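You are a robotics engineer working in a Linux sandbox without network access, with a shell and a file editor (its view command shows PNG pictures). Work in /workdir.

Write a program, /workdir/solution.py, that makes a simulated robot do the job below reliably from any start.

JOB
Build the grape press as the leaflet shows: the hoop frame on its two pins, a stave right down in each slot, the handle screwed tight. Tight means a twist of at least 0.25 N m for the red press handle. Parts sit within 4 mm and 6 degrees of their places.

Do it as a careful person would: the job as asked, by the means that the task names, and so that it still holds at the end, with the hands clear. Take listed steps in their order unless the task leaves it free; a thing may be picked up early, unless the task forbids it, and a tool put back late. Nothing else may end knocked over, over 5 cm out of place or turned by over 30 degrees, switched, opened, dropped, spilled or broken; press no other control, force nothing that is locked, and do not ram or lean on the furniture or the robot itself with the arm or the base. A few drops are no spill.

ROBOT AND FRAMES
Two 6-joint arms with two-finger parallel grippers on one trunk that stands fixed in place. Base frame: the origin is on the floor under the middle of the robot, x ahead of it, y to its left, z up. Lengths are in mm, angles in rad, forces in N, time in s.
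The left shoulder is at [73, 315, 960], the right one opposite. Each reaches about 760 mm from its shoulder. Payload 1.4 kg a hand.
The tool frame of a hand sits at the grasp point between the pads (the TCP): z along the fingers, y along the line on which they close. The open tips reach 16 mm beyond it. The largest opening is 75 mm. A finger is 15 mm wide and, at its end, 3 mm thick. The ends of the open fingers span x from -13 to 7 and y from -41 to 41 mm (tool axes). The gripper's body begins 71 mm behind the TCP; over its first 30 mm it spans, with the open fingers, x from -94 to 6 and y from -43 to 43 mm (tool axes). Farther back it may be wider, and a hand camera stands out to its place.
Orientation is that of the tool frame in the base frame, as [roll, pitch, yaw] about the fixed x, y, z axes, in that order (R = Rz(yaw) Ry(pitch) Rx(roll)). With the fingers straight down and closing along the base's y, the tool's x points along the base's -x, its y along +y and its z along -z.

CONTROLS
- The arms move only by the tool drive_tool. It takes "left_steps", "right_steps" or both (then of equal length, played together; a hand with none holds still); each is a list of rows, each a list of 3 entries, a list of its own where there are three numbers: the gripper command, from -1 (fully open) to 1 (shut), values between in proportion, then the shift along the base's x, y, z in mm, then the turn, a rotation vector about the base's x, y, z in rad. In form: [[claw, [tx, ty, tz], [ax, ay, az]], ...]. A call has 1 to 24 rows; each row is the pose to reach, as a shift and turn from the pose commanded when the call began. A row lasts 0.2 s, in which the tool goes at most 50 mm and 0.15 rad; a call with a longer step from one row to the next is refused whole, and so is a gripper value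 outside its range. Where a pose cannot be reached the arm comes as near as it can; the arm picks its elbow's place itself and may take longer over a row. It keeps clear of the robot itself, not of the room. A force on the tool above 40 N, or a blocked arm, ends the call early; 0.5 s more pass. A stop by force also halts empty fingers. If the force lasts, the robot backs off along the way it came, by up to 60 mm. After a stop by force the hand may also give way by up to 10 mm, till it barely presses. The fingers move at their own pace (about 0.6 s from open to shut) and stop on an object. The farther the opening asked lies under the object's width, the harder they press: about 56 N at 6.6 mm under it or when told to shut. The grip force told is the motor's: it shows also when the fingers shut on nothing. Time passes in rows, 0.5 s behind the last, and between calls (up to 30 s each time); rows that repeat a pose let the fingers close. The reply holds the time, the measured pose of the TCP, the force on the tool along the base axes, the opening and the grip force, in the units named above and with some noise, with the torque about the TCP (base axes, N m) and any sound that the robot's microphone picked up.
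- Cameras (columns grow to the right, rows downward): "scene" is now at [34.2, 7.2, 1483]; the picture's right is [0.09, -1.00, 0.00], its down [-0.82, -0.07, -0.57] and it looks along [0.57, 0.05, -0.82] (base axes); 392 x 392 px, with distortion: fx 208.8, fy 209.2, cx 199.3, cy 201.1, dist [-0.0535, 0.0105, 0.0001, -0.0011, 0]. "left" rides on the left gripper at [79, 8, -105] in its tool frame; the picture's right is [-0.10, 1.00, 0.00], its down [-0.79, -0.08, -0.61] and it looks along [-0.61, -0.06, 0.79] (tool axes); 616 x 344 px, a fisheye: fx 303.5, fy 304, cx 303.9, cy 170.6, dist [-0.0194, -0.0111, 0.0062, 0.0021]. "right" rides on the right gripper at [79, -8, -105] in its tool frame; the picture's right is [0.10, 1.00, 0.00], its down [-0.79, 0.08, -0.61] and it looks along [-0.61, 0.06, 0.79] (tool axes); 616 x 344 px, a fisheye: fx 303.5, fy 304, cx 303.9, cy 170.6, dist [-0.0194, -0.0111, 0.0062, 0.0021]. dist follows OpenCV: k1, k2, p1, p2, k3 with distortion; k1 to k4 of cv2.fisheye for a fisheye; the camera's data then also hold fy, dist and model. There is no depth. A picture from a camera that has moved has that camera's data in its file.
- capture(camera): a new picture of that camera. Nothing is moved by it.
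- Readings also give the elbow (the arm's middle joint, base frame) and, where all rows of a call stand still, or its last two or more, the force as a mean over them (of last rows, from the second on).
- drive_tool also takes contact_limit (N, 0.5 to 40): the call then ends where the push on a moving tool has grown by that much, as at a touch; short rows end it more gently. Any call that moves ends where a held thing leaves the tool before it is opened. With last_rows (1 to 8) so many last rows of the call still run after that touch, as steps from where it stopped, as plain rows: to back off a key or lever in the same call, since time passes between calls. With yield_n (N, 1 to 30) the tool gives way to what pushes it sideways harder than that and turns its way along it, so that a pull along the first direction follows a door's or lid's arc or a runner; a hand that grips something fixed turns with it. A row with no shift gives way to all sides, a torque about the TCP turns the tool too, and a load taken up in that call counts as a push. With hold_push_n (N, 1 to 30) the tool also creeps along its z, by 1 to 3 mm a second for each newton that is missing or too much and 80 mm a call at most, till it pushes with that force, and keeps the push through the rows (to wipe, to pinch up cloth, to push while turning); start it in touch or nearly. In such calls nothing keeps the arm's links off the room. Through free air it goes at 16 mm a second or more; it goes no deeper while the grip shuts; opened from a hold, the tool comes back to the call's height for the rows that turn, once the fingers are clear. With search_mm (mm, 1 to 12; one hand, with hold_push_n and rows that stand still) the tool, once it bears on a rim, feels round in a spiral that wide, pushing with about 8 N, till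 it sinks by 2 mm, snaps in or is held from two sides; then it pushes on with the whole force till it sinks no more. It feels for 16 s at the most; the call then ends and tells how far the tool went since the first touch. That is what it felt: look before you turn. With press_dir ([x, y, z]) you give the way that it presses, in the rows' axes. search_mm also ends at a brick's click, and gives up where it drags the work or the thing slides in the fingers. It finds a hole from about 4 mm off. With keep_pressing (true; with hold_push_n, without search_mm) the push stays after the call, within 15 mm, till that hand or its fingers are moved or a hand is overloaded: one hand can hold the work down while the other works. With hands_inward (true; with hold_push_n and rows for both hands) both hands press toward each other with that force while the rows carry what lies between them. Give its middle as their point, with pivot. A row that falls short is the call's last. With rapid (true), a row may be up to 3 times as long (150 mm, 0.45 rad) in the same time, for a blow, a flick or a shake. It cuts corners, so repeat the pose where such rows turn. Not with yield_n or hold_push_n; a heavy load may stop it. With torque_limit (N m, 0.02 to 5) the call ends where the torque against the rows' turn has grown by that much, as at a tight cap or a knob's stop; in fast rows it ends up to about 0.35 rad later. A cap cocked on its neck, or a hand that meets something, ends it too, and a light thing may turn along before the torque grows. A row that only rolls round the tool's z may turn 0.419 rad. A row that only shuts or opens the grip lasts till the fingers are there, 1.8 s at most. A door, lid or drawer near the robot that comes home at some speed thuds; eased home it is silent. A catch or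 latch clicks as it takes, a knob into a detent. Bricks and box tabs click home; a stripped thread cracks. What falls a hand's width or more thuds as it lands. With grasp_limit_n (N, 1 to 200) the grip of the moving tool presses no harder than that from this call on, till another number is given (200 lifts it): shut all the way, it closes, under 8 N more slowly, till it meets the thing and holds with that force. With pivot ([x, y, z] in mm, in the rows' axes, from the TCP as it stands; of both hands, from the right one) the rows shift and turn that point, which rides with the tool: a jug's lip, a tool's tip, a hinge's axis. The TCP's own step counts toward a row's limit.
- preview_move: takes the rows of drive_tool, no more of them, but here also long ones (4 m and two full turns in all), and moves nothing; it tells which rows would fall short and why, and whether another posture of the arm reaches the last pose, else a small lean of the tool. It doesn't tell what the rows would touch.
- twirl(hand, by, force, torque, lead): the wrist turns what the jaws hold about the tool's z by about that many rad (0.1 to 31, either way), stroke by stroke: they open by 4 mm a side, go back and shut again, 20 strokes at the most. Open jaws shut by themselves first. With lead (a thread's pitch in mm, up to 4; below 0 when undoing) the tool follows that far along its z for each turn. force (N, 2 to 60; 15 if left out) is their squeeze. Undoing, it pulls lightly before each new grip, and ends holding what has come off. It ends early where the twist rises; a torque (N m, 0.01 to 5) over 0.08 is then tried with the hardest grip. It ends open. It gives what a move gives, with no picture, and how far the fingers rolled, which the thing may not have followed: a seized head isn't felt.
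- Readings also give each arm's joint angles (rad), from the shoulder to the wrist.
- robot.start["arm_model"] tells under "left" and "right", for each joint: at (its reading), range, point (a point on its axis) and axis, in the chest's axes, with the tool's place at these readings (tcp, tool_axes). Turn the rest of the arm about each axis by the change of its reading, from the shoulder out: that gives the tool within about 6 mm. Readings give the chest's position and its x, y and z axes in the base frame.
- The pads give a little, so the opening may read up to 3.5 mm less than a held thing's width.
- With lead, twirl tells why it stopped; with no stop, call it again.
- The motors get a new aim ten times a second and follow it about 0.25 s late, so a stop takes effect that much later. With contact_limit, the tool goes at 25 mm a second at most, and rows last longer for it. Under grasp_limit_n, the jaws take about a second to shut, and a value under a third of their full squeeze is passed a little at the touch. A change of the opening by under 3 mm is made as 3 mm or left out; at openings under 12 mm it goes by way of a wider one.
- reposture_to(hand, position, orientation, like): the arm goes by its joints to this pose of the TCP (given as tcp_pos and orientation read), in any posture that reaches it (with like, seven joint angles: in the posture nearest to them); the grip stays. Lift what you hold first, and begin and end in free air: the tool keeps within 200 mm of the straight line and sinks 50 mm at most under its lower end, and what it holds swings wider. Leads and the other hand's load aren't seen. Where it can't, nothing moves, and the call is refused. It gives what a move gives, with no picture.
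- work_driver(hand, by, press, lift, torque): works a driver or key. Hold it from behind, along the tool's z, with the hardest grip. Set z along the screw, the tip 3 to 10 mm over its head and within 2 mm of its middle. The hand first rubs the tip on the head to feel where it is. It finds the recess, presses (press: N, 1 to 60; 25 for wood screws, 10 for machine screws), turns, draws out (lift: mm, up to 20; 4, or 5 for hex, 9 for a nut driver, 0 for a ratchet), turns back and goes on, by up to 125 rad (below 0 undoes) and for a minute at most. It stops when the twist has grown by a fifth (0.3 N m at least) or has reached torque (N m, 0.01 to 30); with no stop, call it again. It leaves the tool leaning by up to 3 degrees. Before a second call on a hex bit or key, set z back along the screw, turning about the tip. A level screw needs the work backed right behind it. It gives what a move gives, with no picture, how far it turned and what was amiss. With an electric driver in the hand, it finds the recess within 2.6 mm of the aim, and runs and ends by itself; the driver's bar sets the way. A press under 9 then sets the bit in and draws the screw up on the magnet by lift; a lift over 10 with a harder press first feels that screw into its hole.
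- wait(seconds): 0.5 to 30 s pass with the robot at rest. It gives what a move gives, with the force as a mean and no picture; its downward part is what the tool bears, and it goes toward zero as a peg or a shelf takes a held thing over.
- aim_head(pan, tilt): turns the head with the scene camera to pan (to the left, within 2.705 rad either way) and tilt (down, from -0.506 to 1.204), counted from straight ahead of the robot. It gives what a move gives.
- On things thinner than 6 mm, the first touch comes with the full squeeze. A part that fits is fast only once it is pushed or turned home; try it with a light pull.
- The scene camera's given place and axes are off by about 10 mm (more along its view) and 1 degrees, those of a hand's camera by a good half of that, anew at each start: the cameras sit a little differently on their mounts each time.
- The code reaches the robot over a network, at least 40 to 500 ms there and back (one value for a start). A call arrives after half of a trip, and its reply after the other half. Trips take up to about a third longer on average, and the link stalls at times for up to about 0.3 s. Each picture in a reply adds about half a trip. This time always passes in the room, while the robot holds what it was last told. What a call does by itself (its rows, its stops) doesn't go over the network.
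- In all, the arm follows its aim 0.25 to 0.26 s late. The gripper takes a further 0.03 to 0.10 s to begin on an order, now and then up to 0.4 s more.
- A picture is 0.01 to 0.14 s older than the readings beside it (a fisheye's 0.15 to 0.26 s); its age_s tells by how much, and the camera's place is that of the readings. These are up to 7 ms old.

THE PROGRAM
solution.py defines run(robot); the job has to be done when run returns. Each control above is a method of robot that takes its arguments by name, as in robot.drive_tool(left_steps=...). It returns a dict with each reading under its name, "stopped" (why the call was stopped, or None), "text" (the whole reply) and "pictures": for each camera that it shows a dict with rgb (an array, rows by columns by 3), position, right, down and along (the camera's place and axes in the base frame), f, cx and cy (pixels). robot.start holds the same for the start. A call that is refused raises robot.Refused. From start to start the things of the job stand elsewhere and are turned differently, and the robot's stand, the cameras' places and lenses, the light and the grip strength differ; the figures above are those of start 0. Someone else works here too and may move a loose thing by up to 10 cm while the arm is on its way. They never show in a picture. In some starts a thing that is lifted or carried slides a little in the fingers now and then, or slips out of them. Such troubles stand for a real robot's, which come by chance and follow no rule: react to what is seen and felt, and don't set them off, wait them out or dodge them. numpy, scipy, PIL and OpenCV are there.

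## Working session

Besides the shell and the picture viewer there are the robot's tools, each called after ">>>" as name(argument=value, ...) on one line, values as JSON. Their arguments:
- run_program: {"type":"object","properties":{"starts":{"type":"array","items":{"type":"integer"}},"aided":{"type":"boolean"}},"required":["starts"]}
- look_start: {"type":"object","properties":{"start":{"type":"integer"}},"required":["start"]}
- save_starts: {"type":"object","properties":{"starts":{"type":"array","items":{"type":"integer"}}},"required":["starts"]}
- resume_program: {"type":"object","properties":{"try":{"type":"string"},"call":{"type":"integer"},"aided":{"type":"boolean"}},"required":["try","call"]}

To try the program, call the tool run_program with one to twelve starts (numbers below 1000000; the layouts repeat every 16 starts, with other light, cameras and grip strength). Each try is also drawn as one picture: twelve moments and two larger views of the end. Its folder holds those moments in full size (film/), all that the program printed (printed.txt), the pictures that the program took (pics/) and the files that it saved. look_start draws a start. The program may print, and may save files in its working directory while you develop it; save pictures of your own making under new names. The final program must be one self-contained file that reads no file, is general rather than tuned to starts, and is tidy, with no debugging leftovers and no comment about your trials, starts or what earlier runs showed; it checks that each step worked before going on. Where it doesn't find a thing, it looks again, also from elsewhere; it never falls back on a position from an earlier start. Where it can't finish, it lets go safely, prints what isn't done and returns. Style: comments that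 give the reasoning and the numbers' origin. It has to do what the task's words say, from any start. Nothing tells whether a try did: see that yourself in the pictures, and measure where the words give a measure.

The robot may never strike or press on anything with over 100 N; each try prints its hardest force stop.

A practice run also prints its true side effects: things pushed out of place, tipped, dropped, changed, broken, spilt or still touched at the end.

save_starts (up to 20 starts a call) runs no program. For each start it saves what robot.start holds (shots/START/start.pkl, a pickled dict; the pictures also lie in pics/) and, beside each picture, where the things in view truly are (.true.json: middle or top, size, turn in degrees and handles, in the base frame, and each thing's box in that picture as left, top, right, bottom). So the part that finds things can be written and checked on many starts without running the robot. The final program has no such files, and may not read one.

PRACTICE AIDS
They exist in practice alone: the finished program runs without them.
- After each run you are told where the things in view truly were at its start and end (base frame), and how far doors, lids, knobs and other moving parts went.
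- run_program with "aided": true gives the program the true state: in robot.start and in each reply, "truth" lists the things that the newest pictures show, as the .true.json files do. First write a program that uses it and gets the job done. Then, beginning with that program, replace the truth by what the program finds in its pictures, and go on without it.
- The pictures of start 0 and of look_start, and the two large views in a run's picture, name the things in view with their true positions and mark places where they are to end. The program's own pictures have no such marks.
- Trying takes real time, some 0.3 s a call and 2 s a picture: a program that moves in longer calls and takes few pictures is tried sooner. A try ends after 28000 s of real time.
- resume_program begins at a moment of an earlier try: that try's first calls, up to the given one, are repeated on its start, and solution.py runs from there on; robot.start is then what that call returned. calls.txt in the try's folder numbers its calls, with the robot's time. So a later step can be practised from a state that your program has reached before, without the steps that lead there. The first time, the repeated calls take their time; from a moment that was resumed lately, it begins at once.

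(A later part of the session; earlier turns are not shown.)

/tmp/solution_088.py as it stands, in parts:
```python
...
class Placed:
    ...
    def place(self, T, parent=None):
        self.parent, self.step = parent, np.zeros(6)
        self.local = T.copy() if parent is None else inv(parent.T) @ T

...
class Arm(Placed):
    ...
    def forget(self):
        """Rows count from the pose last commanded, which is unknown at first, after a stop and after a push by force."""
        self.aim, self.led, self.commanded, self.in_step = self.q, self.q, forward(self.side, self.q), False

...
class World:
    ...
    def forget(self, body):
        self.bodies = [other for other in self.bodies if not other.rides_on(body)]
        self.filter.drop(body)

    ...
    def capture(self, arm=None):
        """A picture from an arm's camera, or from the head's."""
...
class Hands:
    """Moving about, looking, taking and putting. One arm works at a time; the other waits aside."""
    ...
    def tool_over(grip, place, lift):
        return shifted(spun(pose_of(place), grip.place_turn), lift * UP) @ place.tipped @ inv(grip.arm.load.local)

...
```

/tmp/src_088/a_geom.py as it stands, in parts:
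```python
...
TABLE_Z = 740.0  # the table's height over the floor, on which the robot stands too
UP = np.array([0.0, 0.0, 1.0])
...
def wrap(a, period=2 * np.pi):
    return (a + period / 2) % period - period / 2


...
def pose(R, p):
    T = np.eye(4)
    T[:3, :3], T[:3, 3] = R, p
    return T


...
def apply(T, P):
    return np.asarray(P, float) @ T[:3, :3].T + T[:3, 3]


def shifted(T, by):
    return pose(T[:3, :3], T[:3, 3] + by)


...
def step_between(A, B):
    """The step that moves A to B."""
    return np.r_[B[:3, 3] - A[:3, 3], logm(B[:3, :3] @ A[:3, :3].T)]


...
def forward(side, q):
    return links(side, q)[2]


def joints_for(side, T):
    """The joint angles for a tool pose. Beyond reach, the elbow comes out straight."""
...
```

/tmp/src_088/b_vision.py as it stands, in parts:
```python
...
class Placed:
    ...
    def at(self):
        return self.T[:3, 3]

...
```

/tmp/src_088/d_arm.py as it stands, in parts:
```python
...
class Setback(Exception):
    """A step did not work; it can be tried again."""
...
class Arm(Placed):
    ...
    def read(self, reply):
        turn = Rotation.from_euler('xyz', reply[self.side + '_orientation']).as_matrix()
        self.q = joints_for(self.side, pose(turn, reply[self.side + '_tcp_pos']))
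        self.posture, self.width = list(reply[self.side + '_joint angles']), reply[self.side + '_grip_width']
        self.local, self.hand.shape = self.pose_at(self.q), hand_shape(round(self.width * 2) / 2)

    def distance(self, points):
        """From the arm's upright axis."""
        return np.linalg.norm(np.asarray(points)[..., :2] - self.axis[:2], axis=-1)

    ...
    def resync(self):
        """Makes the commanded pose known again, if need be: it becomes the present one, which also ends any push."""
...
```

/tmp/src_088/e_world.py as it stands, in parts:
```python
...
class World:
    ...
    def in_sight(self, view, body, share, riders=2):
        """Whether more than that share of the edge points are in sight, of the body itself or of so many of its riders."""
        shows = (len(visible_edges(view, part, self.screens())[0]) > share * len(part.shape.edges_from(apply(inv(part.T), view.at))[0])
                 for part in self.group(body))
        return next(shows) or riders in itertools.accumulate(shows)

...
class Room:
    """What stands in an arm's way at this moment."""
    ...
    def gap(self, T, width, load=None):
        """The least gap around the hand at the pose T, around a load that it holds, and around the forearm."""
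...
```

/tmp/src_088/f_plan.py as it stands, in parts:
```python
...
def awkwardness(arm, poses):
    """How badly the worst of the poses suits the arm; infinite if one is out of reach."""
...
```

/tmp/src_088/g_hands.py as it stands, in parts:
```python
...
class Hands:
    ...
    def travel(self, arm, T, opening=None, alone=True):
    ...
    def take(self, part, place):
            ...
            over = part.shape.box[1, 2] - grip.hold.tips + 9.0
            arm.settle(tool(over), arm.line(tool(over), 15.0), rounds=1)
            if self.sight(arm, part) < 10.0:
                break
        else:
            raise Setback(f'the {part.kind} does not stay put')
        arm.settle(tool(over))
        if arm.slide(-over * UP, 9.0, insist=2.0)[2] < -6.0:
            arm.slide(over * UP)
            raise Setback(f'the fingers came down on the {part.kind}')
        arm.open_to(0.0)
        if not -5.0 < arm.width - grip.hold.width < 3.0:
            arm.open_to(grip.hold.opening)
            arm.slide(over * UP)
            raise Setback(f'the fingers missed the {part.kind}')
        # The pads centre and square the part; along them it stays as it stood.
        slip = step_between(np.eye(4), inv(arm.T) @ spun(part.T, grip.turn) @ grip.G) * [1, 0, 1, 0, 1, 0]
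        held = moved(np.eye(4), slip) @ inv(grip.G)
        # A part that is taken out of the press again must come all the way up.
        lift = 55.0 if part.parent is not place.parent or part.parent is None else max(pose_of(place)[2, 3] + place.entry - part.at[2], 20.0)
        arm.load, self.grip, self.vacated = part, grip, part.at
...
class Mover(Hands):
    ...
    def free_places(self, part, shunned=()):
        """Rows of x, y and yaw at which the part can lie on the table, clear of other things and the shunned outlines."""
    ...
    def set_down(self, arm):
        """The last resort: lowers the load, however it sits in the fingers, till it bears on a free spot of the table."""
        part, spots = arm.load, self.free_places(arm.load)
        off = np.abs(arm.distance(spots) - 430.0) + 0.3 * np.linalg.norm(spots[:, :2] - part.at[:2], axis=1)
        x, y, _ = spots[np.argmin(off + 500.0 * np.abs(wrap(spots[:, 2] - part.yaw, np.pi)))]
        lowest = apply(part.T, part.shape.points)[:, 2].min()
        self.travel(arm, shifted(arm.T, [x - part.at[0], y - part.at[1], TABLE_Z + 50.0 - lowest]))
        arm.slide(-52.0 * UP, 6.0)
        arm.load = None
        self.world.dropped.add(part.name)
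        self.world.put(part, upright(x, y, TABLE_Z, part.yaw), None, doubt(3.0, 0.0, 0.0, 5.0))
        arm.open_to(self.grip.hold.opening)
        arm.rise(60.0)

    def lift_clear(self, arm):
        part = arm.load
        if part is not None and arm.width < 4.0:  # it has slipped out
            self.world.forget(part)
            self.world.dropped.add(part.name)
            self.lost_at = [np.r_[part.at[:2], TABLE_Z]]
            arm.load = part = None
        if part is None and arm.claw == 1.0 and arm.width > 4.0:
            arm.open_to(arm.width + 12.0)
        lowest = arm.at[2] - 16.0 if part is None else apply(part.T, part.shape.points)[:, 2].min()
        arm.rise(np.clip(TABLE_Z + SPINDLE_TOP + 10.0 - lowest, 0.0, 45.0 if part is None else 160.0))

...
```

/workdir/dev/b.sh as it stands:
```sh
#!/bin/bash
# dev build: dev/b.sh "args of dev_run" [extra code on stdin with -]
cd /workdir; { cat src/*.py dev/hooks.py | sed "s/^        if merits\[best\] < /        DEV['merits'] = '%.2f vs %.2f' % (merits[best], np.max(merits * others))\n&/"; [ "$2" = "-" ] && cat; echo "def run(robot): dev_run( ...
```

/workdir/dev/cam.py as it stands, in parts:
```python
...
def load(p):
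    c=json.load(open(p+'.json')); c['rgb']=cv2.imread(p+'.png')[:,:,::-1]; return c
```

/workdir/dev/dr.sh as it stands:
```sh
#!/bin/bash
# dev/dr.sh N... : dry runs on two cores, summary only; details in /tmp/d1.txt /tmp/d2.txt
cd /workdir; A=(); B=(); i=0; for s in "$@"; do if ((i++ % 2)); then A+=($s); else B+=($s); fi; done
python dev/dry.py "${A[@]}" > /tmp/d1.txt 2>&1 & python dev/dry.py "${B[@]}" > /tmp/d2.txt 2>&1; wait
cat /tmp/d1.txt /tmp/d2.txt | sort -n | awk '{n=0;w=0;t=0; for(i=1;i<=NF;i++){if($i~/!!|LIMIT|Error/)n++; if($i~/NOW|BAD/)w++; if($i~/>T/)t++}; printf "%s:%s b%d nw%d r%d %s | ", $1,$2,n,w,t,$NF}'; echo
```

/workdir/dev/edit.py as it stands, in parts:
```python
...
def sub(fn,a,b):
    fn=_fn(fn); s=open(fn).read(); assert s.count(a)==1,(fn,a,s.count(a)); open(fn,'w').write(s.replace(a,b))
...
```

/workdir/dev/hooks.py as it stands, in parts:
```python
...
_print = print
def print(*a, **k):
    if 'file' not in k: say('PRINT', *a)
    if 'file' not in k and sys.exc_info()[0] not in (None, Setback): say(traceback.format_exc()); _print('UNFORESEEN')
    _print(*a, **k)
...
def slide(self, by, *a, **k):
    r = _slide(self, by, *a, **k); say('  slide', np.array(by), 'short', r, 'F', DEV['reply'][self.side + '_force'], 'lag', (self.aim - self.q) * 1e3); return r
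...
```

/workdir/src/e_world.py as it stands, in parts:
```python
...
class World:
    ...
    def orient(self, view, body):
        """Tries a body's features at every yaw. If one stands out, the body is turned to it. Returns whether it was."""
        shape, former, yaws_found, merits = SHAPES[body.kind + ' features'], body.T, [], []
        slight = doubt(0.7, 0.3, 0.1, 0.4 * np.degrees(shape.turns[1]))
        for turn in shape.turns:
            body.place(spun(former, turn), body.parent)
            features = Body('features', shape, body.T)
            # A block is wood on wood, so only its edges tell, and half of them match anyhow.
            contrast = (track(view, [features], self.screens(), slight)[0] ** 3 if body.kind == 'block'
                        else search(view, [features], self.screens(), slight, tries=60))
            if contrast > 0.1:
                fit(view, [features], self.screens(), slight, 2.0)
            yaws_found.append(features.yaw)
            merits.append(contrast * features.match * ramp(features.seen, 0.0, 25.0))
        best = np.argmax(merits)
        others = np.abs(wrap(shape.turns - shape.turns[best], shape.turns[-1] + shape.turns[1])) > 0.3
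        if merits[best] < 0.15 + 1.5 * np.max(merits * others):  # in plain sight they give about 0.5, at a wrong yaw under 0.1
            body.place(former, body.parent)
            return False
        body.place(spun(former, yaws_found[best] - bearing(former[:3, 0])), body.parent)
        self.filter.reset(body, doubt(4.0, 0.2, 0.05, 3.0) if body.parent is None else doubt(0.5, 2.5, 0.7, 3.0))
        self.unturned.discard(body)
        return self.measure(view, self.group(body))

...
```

View /workdir/dev/m.png

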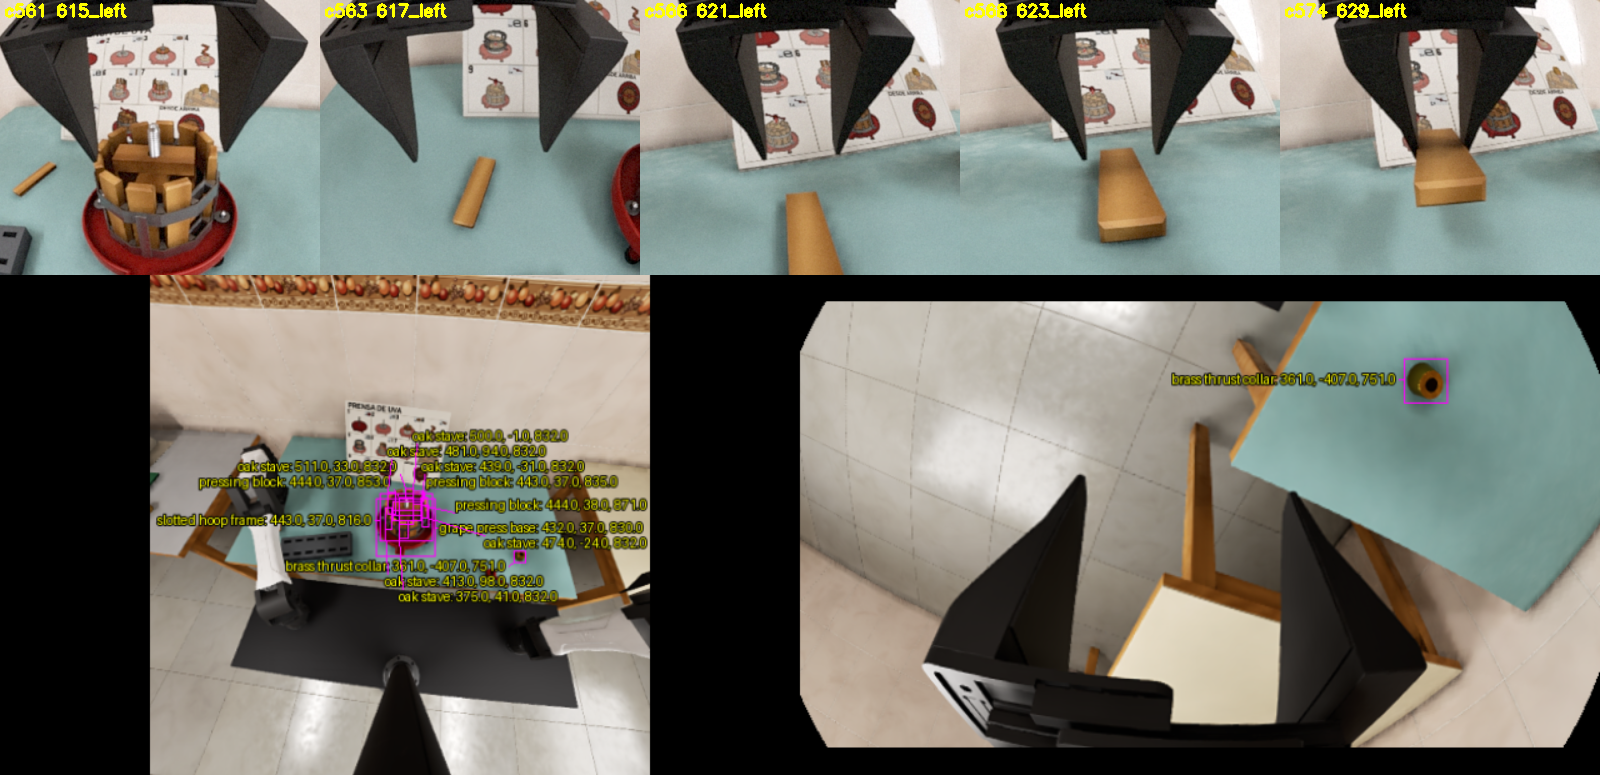

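```bash
cd /workdir; cat > solution.py <<'E'
import numpy as np
def run(robot):
    s=robot.start
    print({k:np.round(s[k],3).tolist() for k in s if k.startswith('left_') })
    print([l for l in s['text'].splitlines() if 'reach' in l or 'stopped' in l])
    robot.capture(camera='left')
E
python - <<'E'
import pickle
s=pickle.load(open('/workdir/shots/14/start.pkl','rb'))
print([ (j['at'],j['range']) for j in (s['arm_model']['left']['joints'] if 'joints' in s['arm_model']['left'] else [])], s['arm_model']['left'].keys())
E
sed -n 128,158p src/a_geom.py; cat dev/dry.py | head -70
```

```text
[] dict_keys(['at', 'range', 'point', 'axis', 'slides', 'tcp', 'tool_axes'])
    The camera is then behind and under them."""
    return rot_z(heading) @ rot_y(-tilt) @ DOWN


# The links, from robot.start["arm_model"]. The joints are: azimuth, shoulder, elbow, wrist pitch, wrist yaw, roll.
ARM_AXIS = {'left': np.array([60.0, 300.0, 0.0]), 'right': np.array([60.0, -300.0, 0.0])}
SHOULDER = np.array([20.0, 0.0, 960.0])  # from the foot of the arm's upright axis
UPPER_ARM, FOREARM, FOREARM_BEND = 264.0, np.hypot(245.0, 60.0), np.arctan2(60.0, 245.0)
WRIST_LINK = 74.0
WRIST = np.array([-44.0, 0.0, -166.3])  # where the last two axes meet, in the tool frame
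LOWEST = np.array([-2.5, -1.5, FOREARM_BEND + 0.32, -1.53, -1.53, -2.05])  # the elbow keeps 7 mm of reach in hand
HIGHEST = np.array([2.5, 2.0, 3.0, 1.53, 1.53, 2.05])
RESERVE = np.array([0.03, 0.03, 0.13, 0.025, 0.025, 0.025])  # by how much a command may lie beyond these


def links(side, q):
    """The elbow's and the wrist pitch joint's places, and the tool's pose."""
    azimuth, shoulder, elbow, pitch, yaw, roll = q
    turn, lean = rot_z(azimuth), shoulder + elbow + pitch - np.pi
    first = SHOULDER + rot_y(shoulder)[:, 2] * UPPER_ARM
    second = first + rot_y(shoulder + elbow - FOREARM_BEND)[:, 2] * FOREARM
    third = second - rot_y(lean)[:, 2] * WRIST_LINK
    first, second, third = ARM_AXIS[side] + np.array([first, second, third]) @ turn.T
    R = turn @ rot_y(lean) @ rot_x(yaw) @ rot_z(roll) @ DOWN
    return first, second, pose(R, third - R @ WRIST)


def forward(side, q):
    return links(side, q)[2]


# dry run: perfect arms, no vision. python dev/dry.py layouts...
import sys; sys.path.insert(0,'/workdir/dev')
import off; from off import *
G=off.__dict__
exec('KEY='+open('/workdir/dev/v.py').read().split('KEY=')[1])
LAY=pickle.load(open('/workdir/dev/lay.pkl','rb'))
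def truth(s):
    tr={}
    for f in glob.glob(f'/workdir/shots/{s}/pics/*.true.json'):
        j=json.load(open(f)); j=j if isinstance(j,list) else j.get('things',j)
        for t in j: tr[(t['name'],tuple(np.round(t['centre'][:2])))]=t
    return truth_poses(list(tr.values()))
OUT=[]
def send(self,poses):
    self.commanded=poses[-1]; self.q=self.aim; self.local=self.pose_at(self.q)
    if leeway(self.q)<-0.02: OUT.append('LIMIT%s'%np.round(self.q,2))
    if self.load is None and not (self.claw==1 and self.width==4): self.width=(1-self.claw)*37.5
    self.hand.shape=hand_shape(round(self.width*2)/2)
Arm.send=send; Arm.resync=lambda s:None; Arm.settle=off._settle; Arm.follow=off._follow; G['choose_touch']=off._touch; Arm.slide=off._slide
def open_to(self,w):
    self.aim_grip(w); self.width=w or (0 if sys._getframe(1).f_code.co_name=="travel" else 4 if abs(self.width-19)<.1 else G.get('LAST').hold.width)
Arm.open_to=open_to
def cg(*a,**k):
    g=off._choose(*a,**k); G['LAST']=g or G.get('LAST'); return g
G['choose_grip']=cg
World.look=lambda s,arm,*x,**k:((s.sure.update(s.bodies),[setattr(b,"match",1.0) for b in x]),list(s.bodies))
def drive(self,steps,**o):
    self.aim=self.q=self.solve(shifted(self.T,np.array(o['press_dir'])*4*len(steps))); self.local=self.pose_at(self.q)
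Arm.drive=drive; Job.crank_angle=off._ca
def wrapm(cls,name,fmt):
    f=getattr(cls,name)
    def g(self,*a,**k):
        r=f(self,*a,**k); t=fmt(self,r,*a)
        if t: OUT.append(t)
        return r
    setattr(cls,name,g)
tl=lambda T:np.degrees(np.arccos(-T[2,2]))
wrapm(Hands,'take',lambda s,g,p,pl:g and '%s%s%.0f/%.2f%s'%(p.kind[:2],g.arm.side[0].upper(),tl(g.G),leeway(g.arm.q),'>T' if pl.parent is None else 'BAD' if g.hold.cost>1 else ''))
wrapm(Hands,'enter',lambda s,r,g,pl,d:'(%.2f)'%leeway(g.arm.q))
wrapm(Hands,'touch',lambda s,r,p,*a:r and '[%s %s t%.0f roll%.0f lw%.2f %s]'%(p.kind,r[0].side[0].upper(),tl(r[0].T),np.degrees(r[0].q[5]),leeway(r[0].q),np.round(r[1][:2])))
Hands.post_watcher=off._pw
def wf(s,w,arm):
    if not w: return 'NOW'
    d=arm.load.at-apply(w.T,CAMERA); return 'w%.0f/%.1f'%(np.linalg.norm(d),abs(toward(bearing(d))@arm.T[:3,1]))
wrapm(Hands,'post_watcher',wf)
_lo=Hands.lift_off
RNG=[None]
def lo(self,arm,part,gone,td):
    T0=part.T; tip=apply(arm.T,TIPS)-gone; _lo(self,arm,part,gone,td)
    if part.kind=='block':
        x=apply(inv(T0),tip)[0]; e=apply(T0,[x,0,0]); L=abs(x)+864/max(abs(x),1); t=apply(T0,[x-np.sign(x)*L,0,0])
        for _ in range(20): e=e+gone*[1,1,0]/20; t=e+L*unit(t-e)
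        part.place(upright(*(e+abs(x)*unit(t-e)),bearing(t-e)))
    if RNG[0] is not None:
        r=RNG[0]; part.place(spun(shifted(part.T,np.r_[r.uniform(-14,14,2),0]),r.uniform(-.2,.2)))
Hands.lift_off=lo
G['misfit']=off._misfit
def dry(s,jit=None):
    class R: start=pickle.load(open(f'/workdir/shots/{s}/start.pkl','rb')); Refused=KeyError
    job=Job(R); w=job.world; P=truth(s)
    rack=[Body(k,SHAPES[k],T) for k,T in P if k=='rack'][0]; w.put(rack,rack.T,None,np.eye(6))
    for k,T in P:
        if k not in('rack','stave'): w.put(Body(k,SHAPES[k],T),T,None,np.eye(6))
    for T in POCKETS: w.put(Body('stave',SHAPES['stave'],T),rack.T@T,rack,np.eye(6))
    b=w.one('base'); job.back=b.at@toward(w.ahead)+20
    if s in LAY and s!=9:
        job.top=np.concatenate([hull(LAY[s]['table'])]+[x.footprint() for x in w.standing()]); T=[T for k,T in LAY[s]['bodies'] if k=='handle'][0]
    else:
        F=upright(*b.at[:2],0,np.radians(-45) if s==9 else 0); job.top=apply(F,np.c_[rectangle(300,620,85),np.zeros(4)])[:,:2]
        h=Body('handle',SHAPES['handle'],upright(0,0,740)); sp=job.free_places(h)[:,:2]; sp=sp[np.argmin(np.linalg.norm(sp-apply(F,[-120,-400,0])[:2],axis=1))]; T=upright(*sp,740,s)
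```

>>> resume_program(try="089_start334", call=577)

```text
start 334: the program ran to its end; ended at 1147 s after 1 calls; force stops 0; side effects: press stave1 is still touched; picture: runs/092_start334/film.png
truly, at the start (base frame, mm): grape press base middle [432.0, 37.0, 830.0], turned -93.0 degrees; steel strainer middle [542.0, -160.0, 751.0], turned -82.0 degrees; round pressing board middle [545.0, -349.0, 755.0], turned -174.0 degrees; pressing block middle [409.0, -160.0, 749.0], turned -84.0 degrees; pressing block middle [321.0, -154.0, 749.0], turned -82.0 degrees; pressing block middle [402.0, -280.0, 749.0], turned -168.0 degrees; brass thrust collar middle [361.0, -407.0, 751.0], turned -58.0 degrees; slotted hoop frame middle [501.0, 317.0, 782.0], turned -92.0 degrees; oak stave middle [263.0, 455.0, 802.0], turned -77.0 degrees; oak stave middle [272.0, 414.0, 802.0], turned -77.0 degrees; oak stave middle [281.0, 374.0, 802.0], turned -77.0 degrees; oak stave middle [291.0, 333.0, 802.0], turned -77.0 degrees; oak stave middle [300.0, 292.0, 802.0], turned -77.0 degrees; oak stave middle [309.0, 251.0, 802.0], turned -77.0 degrees; oak stave middle [314.0, 467.0, 802.0], turned -77.0 degrees; oak stave middle [323.0, 426.0, 802.0], turned -77.0 degrees
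truly, at the end (base frame, mm): grape press base middle [432.0, 37.0, 830.0], turned -93.0 degrees; steel strainer middle [441.0, 36.0, 785.0], turned -54.0 degrees; round pressing board middle [443.0, 36.0, 811.0], turned -135.0 degrees; pressing block middle [443.0, 37.0, 835.0], turned -93.0 degrees; pressing block middle [444.0, 37.0, 853.0], turned -3.0 degrees; pressing block middle [444.0, 38.0, 871.0], turned -91.0 degrees; brass thrust collar middle [361.0, -407.0, 751.0], turned -58.0 degrees; slotted hoop frame middle [443.0, 37.0, 816.0], turned -94.0 degrees; oak stave middle [439.0, -31.0, 832.0], turned 176.0 degrees; oak stave middle [297.0, 333.0, 828.0], turned 103.0 degrees; oak stave middle [511.0, 33.0, 832.0], turned -94.0 degrees; oak stave middle [481.0, 94.0, 832.0], turned -34.0 degrees; oak stave middle [413.0, 98.0, 832.0], turned -153.0 degrees; oak stave middle [375.0, 41.0, 832.0], turned -94.0 degrees; oak stave middle [474.0, -24.0, 832.0], turned -154.0 degrees; oak stave middle [500.0, -1.0, 832.0], turned -123.0 degrees
{'left_tcp_pos': [302.2, 341.2, 826.4], 'left_orientation': [-3.058, -0.744, -2.969], 'left_force': [0.5, -0.2, -1.0], 'left_wrist_torque': [0.01, -0.12, 0.0], 'left_grip_width': 24.8, 'left_grip_force': 54.8, 'left_joint angles': [-0.206, 0.939, 0.0, 1.475, 1.473, 1.51, -0.024], 'left_elbow': [287.9, 347.9, 1116.1]}
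['left hand out of reach, approached as far as the arm can: row 1 (row 1: joint 4 at its end (1 is at the shoulder); short by 6.0 mm and 0.017 rad)']
```

```bash
cd /workdir; { cat src/a_geom.py; cat <<'E'
def run(robot):
    s=robot.start
    print(s['arm_model']['left']['range'])
    robot.reposture_to(hand='left',position=list(s['left_tcp_pos']),orientation=list(s['left_orientation']),like=list(s['left_joint angles']))
    T=pose(Rotation.from_euler('xyz',s['left_orientation']).as_matrix(),s['left_tcp_pos']); q=joints_for('left',T); print(q.round(3))
    for a in (1.49,1.51,1.52,1.53,1.54,1.555,1.57):
        p=q.copy(); p[3]=a; st=step_between(T,forward('left',p))
        r=robot.preview_move(left_steps=[[1,st[:3].tolist(),st[3:].tolist()]])
        print(a,r['text'][:170].replace('\n',' '))
E
} > solution.py
```

```text
(no output)
```

>>> resume_program(try="089_start334", call=577)

```text
start 334: the program ran to its end; ended at 1148 s after 8 calls; force stops 0; side effects: press stave1 is still touched; picture: runs/093_start334/film.png
truly, at the start (base frame, mm): grape press base middle [432.0, 37.0, 830.0], turned -93.0 degrees; steel strainer middle [542.0, -160.0, 751.0], turned -82.0 degrees; round pressing board middle [545.0, -349.0, 755.0], turned -174.0 degrees; pressing block middle [409.0, -160.0, 749.0], turned -84.0 degrees; pressing block middle [321.0, -154.0, 749.0], turned -82.0 degrees; pressing block middle [402.0, -280.0, 749.0], turned -168.0 degrees; brass thrust collar middle [361.0, -407.0, 751.0], turned -58.0 degrees; slotted hoop frame middle [501.0, 317.0, 782.0], turned -92.0 degrees; oak stave middle [263.0, 455.0, 802.0], turned -77.0 degrees; oak stave middle [272.0, 414.0, 802.0], turned -77.0 degrees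; oak stave middle [281.0, 374.0, 802.0], turned -77.0 degrees; oak stave middle [291.0, 333.0, 802.0], turned -77.0 degrees; oak stave middle [300.0, 292.0, 802.0], turned -77.0 degrees; oak stave middle [309.0, 251.0, 802.0], turned -77.0 degrees; oak stave middle [314.0, 467.0, 802.0], turned -77.0 degrees; oak stave middle [323.0, 426.0, 802.0], turned -77.0 degrees
truly, at the end (base frame, mm): grape press base middle [432.0, 37.0, 830.0], turned -93.0 degrees; steel strainer middle [441.0, 36.0, 785.0], turned -54.0 degrees; round pressing board middle [443.0, 36.0, 811.0], turned -135.0 degrees; pressing block middle [443.0, 37.0, 835.0], turned -93.0 degrees; pressing block middle [444.0, 37.0, 853.0], turned -3.0 degrees; pressing block middle [444.0, 38.0, 871.0], turned -91.0 degrees; brass thrust collar middle [361.0, -407.0, 751.0], turned -58.0 degrees; slotted hoop frame middle [443.0, 37.0, 816.0], turned -94.0 degrees; oak stave middle [439.0, -31.0, 832.0], turned 176.0 degrees; oak stave middle [297.0, 333.0, 828.0], turned 103.0 degrees; oak stave middle [511.0, 33.0, 832.0], turned -94.0 degrees; oak stave middle [481.0, 94.0, 832.0], turned -34.0 degrees; oak stave middle [413.0, 98.0, 832.0], turned -153.0 degrees; oak stave middle [375.0, 41.0, 832.0], turned -94.0 degrees; oak stave middle [474.0, -24.0, 832.0], turned -154.0 degrees; oak stave middle [500.0, -1.0, 832.0], turned -123.0 degrees
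[[-2.58309, 3.01942], [-1.53589, 2.05949], [0.0, 0.0], [0.03491, 3.05433], [-1.53589, 1.53589], [0.03491, 3.10669], [-2.05949, 2.05949]]
[ 0.206  0.939  1.476  1.473 -0.061 -0.024]
1.49 every row is in reach
1.51 every row is in reach
1.52 every row is in reach
1.53 every row is in reach
1.54 every row is in reach
1.555 left hand would fall short: row 1 (row 1: joint 4 at its end (1 is at the shoulder); short by 5.0 mm and 0.017 rad; no clear posture reaches the last pose from here; it d
1.57 left hand would fall short: row 1 (row 1: joint 4 at its end (1 is at the shoulder); short by 9.0 mm and 0.035 rad; no clear posture reaches the last pose from here; it d
```

```bash
cd /workdir; cp /tmp/solution_088.py solution.py; sed -n 100,190p dev/hooks.py
```

```text
Arm.follow = follow
_touch = choose_touch
def choose_touch(*a, **k):
    r = _touch(*a, **k); say('touch', r and (r[0].side, r[1][:3, 3], 'tilt %.0f' % np.degrees(np.arccos(-r[1][2, 2])), r[2])); return r
_locate = World.locate
def locate(self, view, body, middle, radius):
    p = body.at.copy(); r = _locate(self, view, body, middle, radius); say('  locate', body.kind, r, p[:2], '->', body.at[:2], 'yaw %.0f' % np.degrees(body.yaw)); return r
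World.locate = locate
_orient = World.orient
def orient(self, view, body):
    y, t = body.yaw, time.process_time(); M = []; global ramp
    r = _orient(self, view, body); say('  orient', body.kind, r, '%.0f -> %.0f' % (np.degrees(y), np.degrees(body.yaw)), DEV.get('merits'), '%.1fs' % (time.process_time() - t)); return r
World.orient = orient
_drive = Arm.drive
def drive(self, steps, **o):
    _drive(self, steps, **o)
    if o: say('  HP', len(steps), self.at, 'tilt %.0f' % np.degrees(np.arccos(-self.T[2, 2])), 'w', self.width, DEV['reply'][self.side + '_force'])
Arm.drive = drive
_ca = Job.crank_angle
def crank_angle(self, arm):
    a = _ca(self, arm); s = apply(arm.T, CRANK) - self.base.at
    if DEV.get('ca') != DEV['calls']: DEV['ca'] = DEV['calls']; say('  crank %.0f lag %.0f r %.0f z %.1f' % (np.degrees(a), np.degrees(wrap(a - bearing(apply(arm.pose_at(arm.aim), CRANK) - self.base.at))), np.hypot(*s[:2]), s[2] - HANDLE_ARM_Z), DEV['reply'][arm.side + '_force'])
    return a
Job.crank_angle = crank_angle
_pw = Hands.post_watcher
def post_watcher(self, arm):
    w = _pw(self, arm); d = w and arm.load.at - apply(w.T, CAMERA)
    say('  watcher', w and 'far %.0f across %.2f elev %.0f' % (np.linalg.norm(d), abs(toward(bearing(d)) @ arm.T[:3, 1]), np.degrees(np.arcsin(-unit(d)[2])))); return w
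Hands.post_watcher = post_watcher
def dev_start(robot, resume=None):
    DEV['robot'] = Spy(robot)
    if resume is None: return Job(DEV['robot']), 0
    with open(resume, 'rb') as f: job, k, DEV['calls'], DEV['n'] = Unpick(f).load()
    if job.world.filter.P is None:
        F = job.world.filter; P = Unpick(open(resume[:-6] + '12.pkl', 'rb')).load()[0].world.filter.P; n = max(s.stop for s in F.slots.values())
        F.P = block_diag(P, *[doubt(.3, .3, .3, 1.)] * ((n - len(P)) // 6))
        for m in list(F.slots):
            if isinstance(m, Body) and m not in job.world.bodies: F.drop(m)
    job.world.note(robot.start)
    for a in job.arms: a.in_step = False
    for b in job.world.bodies + job.world.ghosts: b.name = getattr(b, 'name', b.kind)
    if not hasattr(job.world, 'wanted'): job.world.wanted, job.world.dropped = LOOSE, set()
    if not hasattr(job.world, 'unturned'): job.world.unturned = set(); job.__dict__.pop('base', None)
    if not hasattr(job.world, 'sure'): job.world.sure, job.world.ghosts, job.grip = set(job.world.bodies), [], None; k += (k > 7) + (k > 19)
    return job, k
def dev_run(robot, resume=None, last=99, skip=(), then=None):
    job, first = dev_start(robot, resume)
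    try:
        for k, (name, step, arguments) in enumerate(job.steps()):
            if first <= k <= last and k not in skip:
                dump((job, k, DEV['calls'], DEV['n']), 'ck%02d.pkl' % k); say('=====', k, name)
                if not job.attempt(name, step, arguments): job.withdraw(); raise RuntimeError('gave up ' + name)
        if last >= first: dump((job, min(last, k) + 1, DEV['calls'], DEV['n']), 'ck%02d.pkl' % (min(last, k) + 1)); say('===== end')
        if then: then(job)
        elif last > 30: job.withdraw(); print('The press is built.')
    except Exception:
        say(traceback.format_exc()); _print(traceback.format_exc()[-200:]); dump((job, k, DEV['calls'], DEV['n']), 'fail.pkl'); say('===== FAIL')
        for c in ('left', 'right', 'scene'): robot.capture(camera=c)
_lk = World.likeliest
def likeliest(self, view, body, *a):
    r = _lk(self, view, body, *a)
    if body.name in self.dropped or body.name == 'stave': say('   as', body.kind, '%.2f' % r[0])
    return r
World.likeliest = likeliest
_mm = World.measure_mount
def measure_mount(self, view, hand):
    T0 = inv(view.T) @ hand.T; _mm(self, view, hand); DEV['m'].append('hand:%.2f(%.1f)' % (hand.match, np.linalg.norm(step_between(view.T @ T0, hand.T)[:3])))
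World.measure_mount = measure_mount
```

```bash
cd /workdir; grep -n "RESERVE" src/*.py dev/*.py | cut -c1-140; python - <<'E'
exec(open('/workdir/dev/edit.py').read())
sub('a',"RESERVE = np.array([0.03, 0.03, 0.13, 0.025, 0.025, 0.025])  # by how much a command may lie beyond these",
        "RESERVE = np.array([0.03, 0.03, 0.13, 0.005, 0.005, 0.005])  # by how much a command may lie beyond these, within the joints' ranges")
sub('e',"""        if merits[best] < 0.15 + 1.5 * np.max(merits * others):  # in plain sight they give about 0.5, at a wrong yaw under 0.1
""","""        # In plain sight they give about 0.5, at a wrong yaw under 0.1. Where the frame's lugs may be out of sight, its hoop gives 0.15.
        least = 0.25 if body.kind == 'frame' and not self.in_sight(view, body, 0.5) else 0.15
        if merits[best] < least + 1.5 * np.max(merits * others):
""")
sub('g',"""            arm.slide(over * UP)
            raise Setback(f'the fingers missed the {part.kind}')
""","""            arm.slide(over * UP)
            if part.kind == 'frame' and part.parent is None:  # the fingers may have met another side than they were meant to
                world.unturned.add(part)
            raise Setback(f'the fingers missed the {part.kind}')
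""")
sub('g',"""        part, spots = arm.load, self.free_places(arm.load)
        off = np.abs(arm.distance(spots) - 430.0) + 0.3 * np.linalg.norm(spots[:, :2] - part.at[:2], axis=1)
        x, y, _ = spots[np.argmin(off + 500.0 * np.abs(wrap(spots[:, 2] - part.yaw, np.pi)))]
        lowest = apply(part.T, part.shape.points)[:, 2].min()
        self.travel(arm, shifted(arm.T, [x - part.at[0], y - part.at[1], TABLE_Z + 50.0 - lowest]))
        arm.slide(-52.0 * UP, 6.0)
        arm.load = None
""","""        part, spots, room = arm.load, self.free_places(arm.load), Room(self.world, arm, ignore=self.arms)
        off = np.abs(arm.distance(spots) - 430.0) + 0.3 * np.linalg.norm(spots[:, :2] - part.at[:2], axis=1)
        lowest = apply(part.T, part.shape.points)[:, 2].min()
        for x, y, _ in spots[np.argsort(off + 500.0 * np.abs(wrap(spots[:, 2] - part.yaw, np.pi)))]:
            over, near, down = (shifted(arm.T, [x - part.at[0], y - part.at[1], TABLE_Z + lift - lowest]) for lift in (50.0, 15.0, 0.0))
            if awkwardness(arm, [down, over]) < np.inf and room.gap(near, arm.width) > 3.0:
                break
        else:
            return
        self.travel(arm, over)
        with contextlib.suppress(Setback):  # stopped on the way down, the load bears already
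            arm.slide(-52.0 * UP, 6.0)
        arm.resync()
        arm.load = None
""")
sub('g',"""    def lift_clear(self, arm):
        part = arm.load
""","""    def lift_clear(self, arm):
        arm.resync()
        part = arm.load
""")
E
sed -i "s/^    job.world.note(robot.start)$/    job.world.note(robot.start); job.world.lenient, job.lost_at, job.setbacks = False, [], 0/" dev/hooks.py
sed -n '/def free_places/,/return np.concatenate/p' src/g_hands.py; sed -n '70,$p' dev/dry.py; for r in 059 073; do ls -d runs/${r}_*; tail -22 runs/${r}_*/solution.py | cut -c1-220; head -2 runs/${r}_*/calls.txt; done
```

```text
src/a_geom.py:140:RESERVE = np.array([0.03, 0.03, 0.13, 0.025, 0.025, 0.025])  # by how much a command may lie beyond these
src/d_arm.py:138:            poses.append(forward(self.side, np.clip(led + lag, LOWEST - RESERVE, HIGHEST + RESERVE)))
    def free_places(self, part, shunned=()):
        """Rows of x, y and yaw at which the part can lie on the table, clear of other things and the shunned outlines."""
        grid, rows = np.mgrid[-200.0:800.0:15.0, -900.0:900.0:15.0].reshape(2, -1).T, []
        own = np.linalg.norm(grid - (part.at if part.parent is None else self.vacated)[:2], axis=1) < 16.0
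        grid = grid[(depth_in(self.top, grid) > 20.0) & (own | (grid @ toward(self.world.ahead)[:2] < self.back))]
        for yaw in yaws(20, 180) if ALIKE[part.name] is BOTH_WAYS else (0.0,):
            outline = turned(hull(np.concatenate(part.shape.corners)), yaw)
            spots = grid[depth_in(self.top, grid[:, None] + outline).min(1) > 8.0]
            for taken in [*shunned] + [other.footprint() for other in self.world.standing() if other is not part]:
                spots = spots[depth_in(taken[:, None] - outline, spots) < -15.0]
            rows.append(np.c_[spots, np.full(len(spots), yaw)])
        return np.concatenate(rows)
        h=Body('handle',SHAPES['handle'],upright(0,0,740)); sp=job.free_places(h)[:,:2]; sp=sp[np.argmin(np.linalg.norm(sp-apply(F,[-120,-400,0])[:2],axis=1))]; T=upright(*sp,740,s)
    w.put(Body('handle',SHAPES['handle'],T),T,None,np.eye(6))
    if jit: jit(job)
    for a in job.arms:
        a.aim=a.q=joints_for(a.side,pose(DOWN,a.axis+[150,0,1050])); a.local=a.pose_at(a.q); a.forget()
    for a in job.arms: job.park(a)
    t=time.time(); OUT.clear()
    for name,step,args in job.steps()[1:]:
        try:
            if name=='handle tight':
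                arm,a,ti=job.engage(); job.disengage(arm,ti); OUT.append('crank%s%.0f'%(arm.side[0].upper(),np.degrees(ti)))
            else: step(*args)
            if name=='blocks in line' and os.environ.get('SQ'):
                for k in (1,2):
                    pl=job.on_spindle('block',86.+18*k,k*np.pi/2)._replace(entry=0.); bl=job.placed('block',pl); bl.place(spun(pose_of(pl),.1),b); OUT.append('SQ%d'%k); job.square(bl,pl); bl.place(pose_of(pl),b); OUT.append(';')
            if name=='base': OUT.append('L%.0f R%.0f |'%tuple(a.distance(b.at) for a in job.arms))
        except Setback as e:
            OUT.append('!!%s: %s!!'%(name,e)); break
    print(s,'%.0fs'%(time.time()-t),' '.join(OUT).replace(' (','('),flush=True)
    return job
if __name__=='__main__':
    for s in sys.argv[1:]:
        RNG[0]=np.random.default_rng(int(s)) if int(s)>15 else None; dry(int(s)%16)
runs/059_start188
    try:
        for k, (name, step, arguments) in enumerate(job.steps()):
            if first <= k <= last and k not in skip:
                dump((job, k, DEV['calls'], DEV['n']), 'ck%02d.pkl' % k); say('=====', k, name)
                if not job.attempt(name, step, arguments): job.withdraw(); raise RuntimeError('gave up ' + name)
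        if last >= first: dump((job, min(last, k) + 1, DEV['calls'], DEV['n']), 'ck%02d.pkl' % (min(last, k) + 1)); say('===== end')
        if then: then(job)
        elif last > 30: job.withdraw(); print('The press is built.')
    except Exception:
        say(traceback.format_exc()); _print(traceback.format_exc()[-200:]); dump((job, k, DEV['calls'], DEV['n']), 'fail.pkl'); say('===== FAIL')
        for c in ('left', 'right', 'scene'): robot.capture(camera=c)
_lk = World.likeliest
def likeliest(self, view, body, *a):
    r = _lk(self, view, body, *a)
    if body.name in self.dropped or body.name == 'stave': say('   as', body.kind, '%.2f' % r[0])
    return r
World.likeliest = likeliest
_mm = World.measure_mount
def measure_mount(self, view, hand):
    T0 = inv(view.T) @ hand.T; _mm(self, view, hand); DEV['m'].append('hand:%.2f(%.1f)' % (hand.match, np.linalg.norm(step_between(view.T @ T0, hand.T)[:3])))
World.measure_mount = measure_mount
def run(robot): dev_run(robot, resume='/workdir/runs/056_start188/ck20.pkl', last=21)
1 0.9 s reposture_to
2 6.3 s drive_tool
runs/073_start221
    try:
        for k, (name, step, arguments) in enumerate(job.steps()):
            if first <= k <= last and k not in skip:
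                dump((job, k, DEV['calls'], DEV['n']), 'ck%02d.pkl' % k); say('=====', k, name)
                if not job.attempt(name, step, arguments): job.withdraw(); raise RuntimeError('gave up ' + name)
        if last >= first: dump((job, min(last, k) + 1, DEV['calls'], DEV['n']), 'ck%02d.pkl' % (min(last, k) + 1)); say('===== end')
        if then: then(job)
        elif last > 30: job.withdraw(); print('The press is built.')
    except Exception:
        say(traceback.format_exc()); _print(traceback.format_exc()[-200:]); dump((job, k, DEV['calls'], DEV['n']), 'fail.pkl'); say('===== FAIL')
        for c in ('left', 'right', 'scene'): robot.capture(camera=c)
_lk = World.likeliest
def likeliest(self, view, body, *a):
    r = _lk(self, view, body, *a)
    if body.name in self.dropped or body.name == 'stave': say('   as', body.kind, '%.2f' % r[0])
    return r
World.likeliest = likeliest
_mm = World.measure_mount
def measure_mount(self, view, hand):
    T0 = inv(view.T) @ hand.T; _mm(self, view, hand); DEV['m'].append('hand:%.2f(%.1f)' % (hand.match, np.linalg.norm(step_between(view.T @ T0, hand.T)[:3])))
World.measure_mount = measure_mount
def run(robot): dev_run(robot, resume='/workdir/runs/064_start221/ck20.pkl', last=20)
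1 0.8 s reposture_to
2 5.4 s drive_tool
```

```bash
cd /workdir; timeout 200 dev/dr.sh 0 5 9 11 14 13; dev/b.sh "last=10" - <<'E'
_put0, HIT = Hands.put, set()
def put(self, grip, place):
    kind = grip.arm.load.kind
    if place.parent is not None and kind in ('block', 'frame', 'stave') and kind not in HIT:
        HIT.add(kind); self.travel(grip.arm, self.tool_over(grip, place, place.entry)); grip.arm.forget(); raise Setback('TEST ' + kind)
    return _put0(self, grip, place)
Hands.put = put
Hands.put_back = lambda self, arm: None
_sd = Hands.set_down
def set_down(self, arm):
    part, t = arm.load, time.process_time(); _sd(self, arm); _print('set_down', part.kind, part.at.round(), arm.load is None, '%.1fs' % (time.process_time() - t))
Hands.set_down = set_down
E
```

```text
0:11s b0 nw0 r2 crankL40 | 5:12s b0 nw0 r2 crankR40 | 9:8s b0 nw0 r0 crankR40 | 11:23s b0 nw0 r1 crankR40 | 13:11s b0 nw0 r1 crankL40 | 14:7s b0 nw0 r0 crankL40 | 
```

>>> run_program(starts=[334,347])

```text
start 334: the program crashed; ended at 0 s after 0 calls; force stops 0; side effects: none; picture: runs/094_start334/film.png
truly, at the start (base frame, mm): grape press base middle [432.0, 37.0, 830.0], turned -93.0 degrees; steel strainer middle [542.0, -160.0, 751.0], turned -82.0 degrees; round pressing board middle [545.0, -349.0, 755.0], turned -174.0 degrees; pressing block middle [409.0, -160.0, 749.0], turned -84.0 degrees; pressing block middle [321.0, -154.0, 749.0], turned -82.0 degrees; pressing block middle [402.0, -280.0, 749.0], turned -168.0 degrees; brass thrust collar middle [361.0, -407.0, 751.0], turned -58.0 degrees; slotted hoop frame middle [501.0, 317.0, 782.0], turned -92.0 degrees; oak stave middle [263.0, 455.0, 802.0], turned -77.0 degrees; oak stave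 middle [272.0, 414.0, 802.0], turned -77.0 degrees; oak stave middle [281.0, 374.0, 802.0], turned -77.0 degrees; oak stave middle [291.0, 333.0, 802.0], turned -77.0 degrees; oak stave middle [300.0, 292.0, 802.0], turned -77.0 degrees; oak stave middle [309.0, 251.0, 802.0], turned -77.0 degrees; oak stave middle [314.0, 467.0, 802.0], turned -77.0 degrees; oak stave middle [323.0, 426.0, 802.0], turned -77.0 degrees
truly, at the end (base frame, mm): grape press base middle [432.0, 37.0, 830.0], turned -93.0 degrees; steel strainer middle [542.0, -160.0, 751.0], turned -82.0 degrees; round pressing board middle [545.0, -349.0, 755.0], turned -174.0 degrees; pressing block middle [409.0, -160.0, 749.0], turned -84.0 degrees; pressing block middle [321.0, -154.0, 749.0], turned -82.0 degrees; pressing block middle [402.0, -280.0, 749.0], turned -168.0 degrees; brass thrust collar middle [361.0, -407.0, 751.0], turned -58.0 degrees; slotted hoop frame middle [501.0, 317.0, 782.0], turned -92.0 degrees; oak stave middle [263.0, 455.0, 802.0], turned -77.0 degrees; oak stave middle [272.0, 414.0, 802.0], turned -77.0 degrees; oak stave middle [281.0, 374.0, 802.0], turned -77.0 degrees; oak stave middle [291.0, 333.0, 802.0], turned -77.0 degrees; oak stave middle [300.0, 292.0, 802.0], turned -77.0 degrees; oak stave middle [309.0, 251.0, 802.0], turned -77.0 degrees; oak stave middle [314.0, 467.0, 802.0], turned -77.0 degrees; oak stave middle [323.0, 426.0, 802.0], turned -77.0 degrees
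Traceback (most recent call last):
  File "solution.py", line 2823, in <module>
    _sd = Hands.set_down
          ^^^^^^^^^^^^^^
AttributeError: type object 'Hands' has no attribute 'set_down'

start 347: the program crashed; ended at 0 s after 0 calls; force stops 0; side effects: none; picture: runs/094_start347/film.png
truly, at the start (base frame, mm): grape press base middle [586.0, -104.0, 830.0], turned -98.0 degrees; steel strainer middle [670.0, -305.0, 751.0], turned -90.0 degrees; round pressing board middle [757.0, -455.0, 755.0], turned 54.0 degrees; pressing block middle [554.0, -309.0, 749.0], turned -83.0 degrees; pressing block middle [498.0, -295.0, 749.0], turned -90.0 degrees; pressing block middle [420.0, -299.0, 749.0], turned 100.0 degrees; brass thrust collar middle [622.0, -464.0, 751.0], turned -73.0 degrees; slotted hoop frame middle [655.0, 157.0, 782.0], turned -95.0 degrees; oak stave middle [461.0, 312.0, 802.0], turned -93.0 degrees; oak stave middle [458.0, 270.0, 802.0], turned -93.0 degrees; oak stave middle [456.0, 228.0, 802.0], turned -93.0 degrees; oak stave middle [454.0, 186.0, 802.0], turned -93.0 degrees; oak stave middle [452.0, 144.0, 802.0], turned -93.0 degrees; oak stave middle [450.0, 102.0, 802.0], turned -93.0 degrees; oak stave middle [512.0, 309.0, 802.0], turned -93.0 degrees; oak stave middle [510.0, 267.0, 802.0], turned -93.0 degrees
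truly, at the end (base frame, mm): grape press base middle [586.0, -104.0, 830.0], turned -98.0 degrees; steel strainer middle [670.0, -305.0, 751.0], turned -90.0 degrees; round pressing board middle [757.0, -455.0, 755.0], turned 54.0 degrees; pressing block middle [554.0, -309.0, 749.0], turned -83.0 degrees; pressing block middle [498.0, -295.0, 749.0], turned -90.0 degrees; pressing block middle [420.0, -299.0, 749.0], turned 100.0 degrees; brass thrust collar middle [622.0, -464.0, 751.0], turned -73.0 degrees; slotted hoop frame middle [655.0, 157.0, 782.0], turned -95.0 degrees; oak stave middle [461.0, 312.0, 802.0], turned -93.0 degrees; oak stave middle [458.0, 270.0, 802.0], turned -93.0 degrees; oak stave middle [456.0, 228.0, 802.0], turned -93.0 degrees; oak stave middle [454.0, 186.0, 802.0], turned -93.0 degrees; oak stave middle [452.0, 144.0, 802.0], turned -93.0 degrees; oak stave middle [450.0, 102.0, 802.0], turned -93.0 degrees; oak stave middle [512.0, 309.0, 802.0], turned -93.0 degrees; oak stave middle [510.0, 267.0, 802.0], turned -93.0 degrees
Traceback (most recent call last):
  File "solution.py", line 2823, in <module>
    _sd = Hands.set_down
          ^^^^^^^^^^^^^^
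AttributeError: type object 'Hands' has no attribute 'set_down'
```

```bash
cd /workdir; sed -i 's/^Hands.put_back = /Mover.put_back = /; s/^_sd = Hands.set_down/_sd = Mover.set_down/; s/^Hands.set_down = /Mover.set_down = /' solution.py; python -c "
import runpy; g=runpy.run_path('solution.py'); print(g['Mover'].set_down, g['run'])"
```

```text
<function set_down at 0x7f9118d75a80> <function run at 0x7f9118d7c7c0>
```

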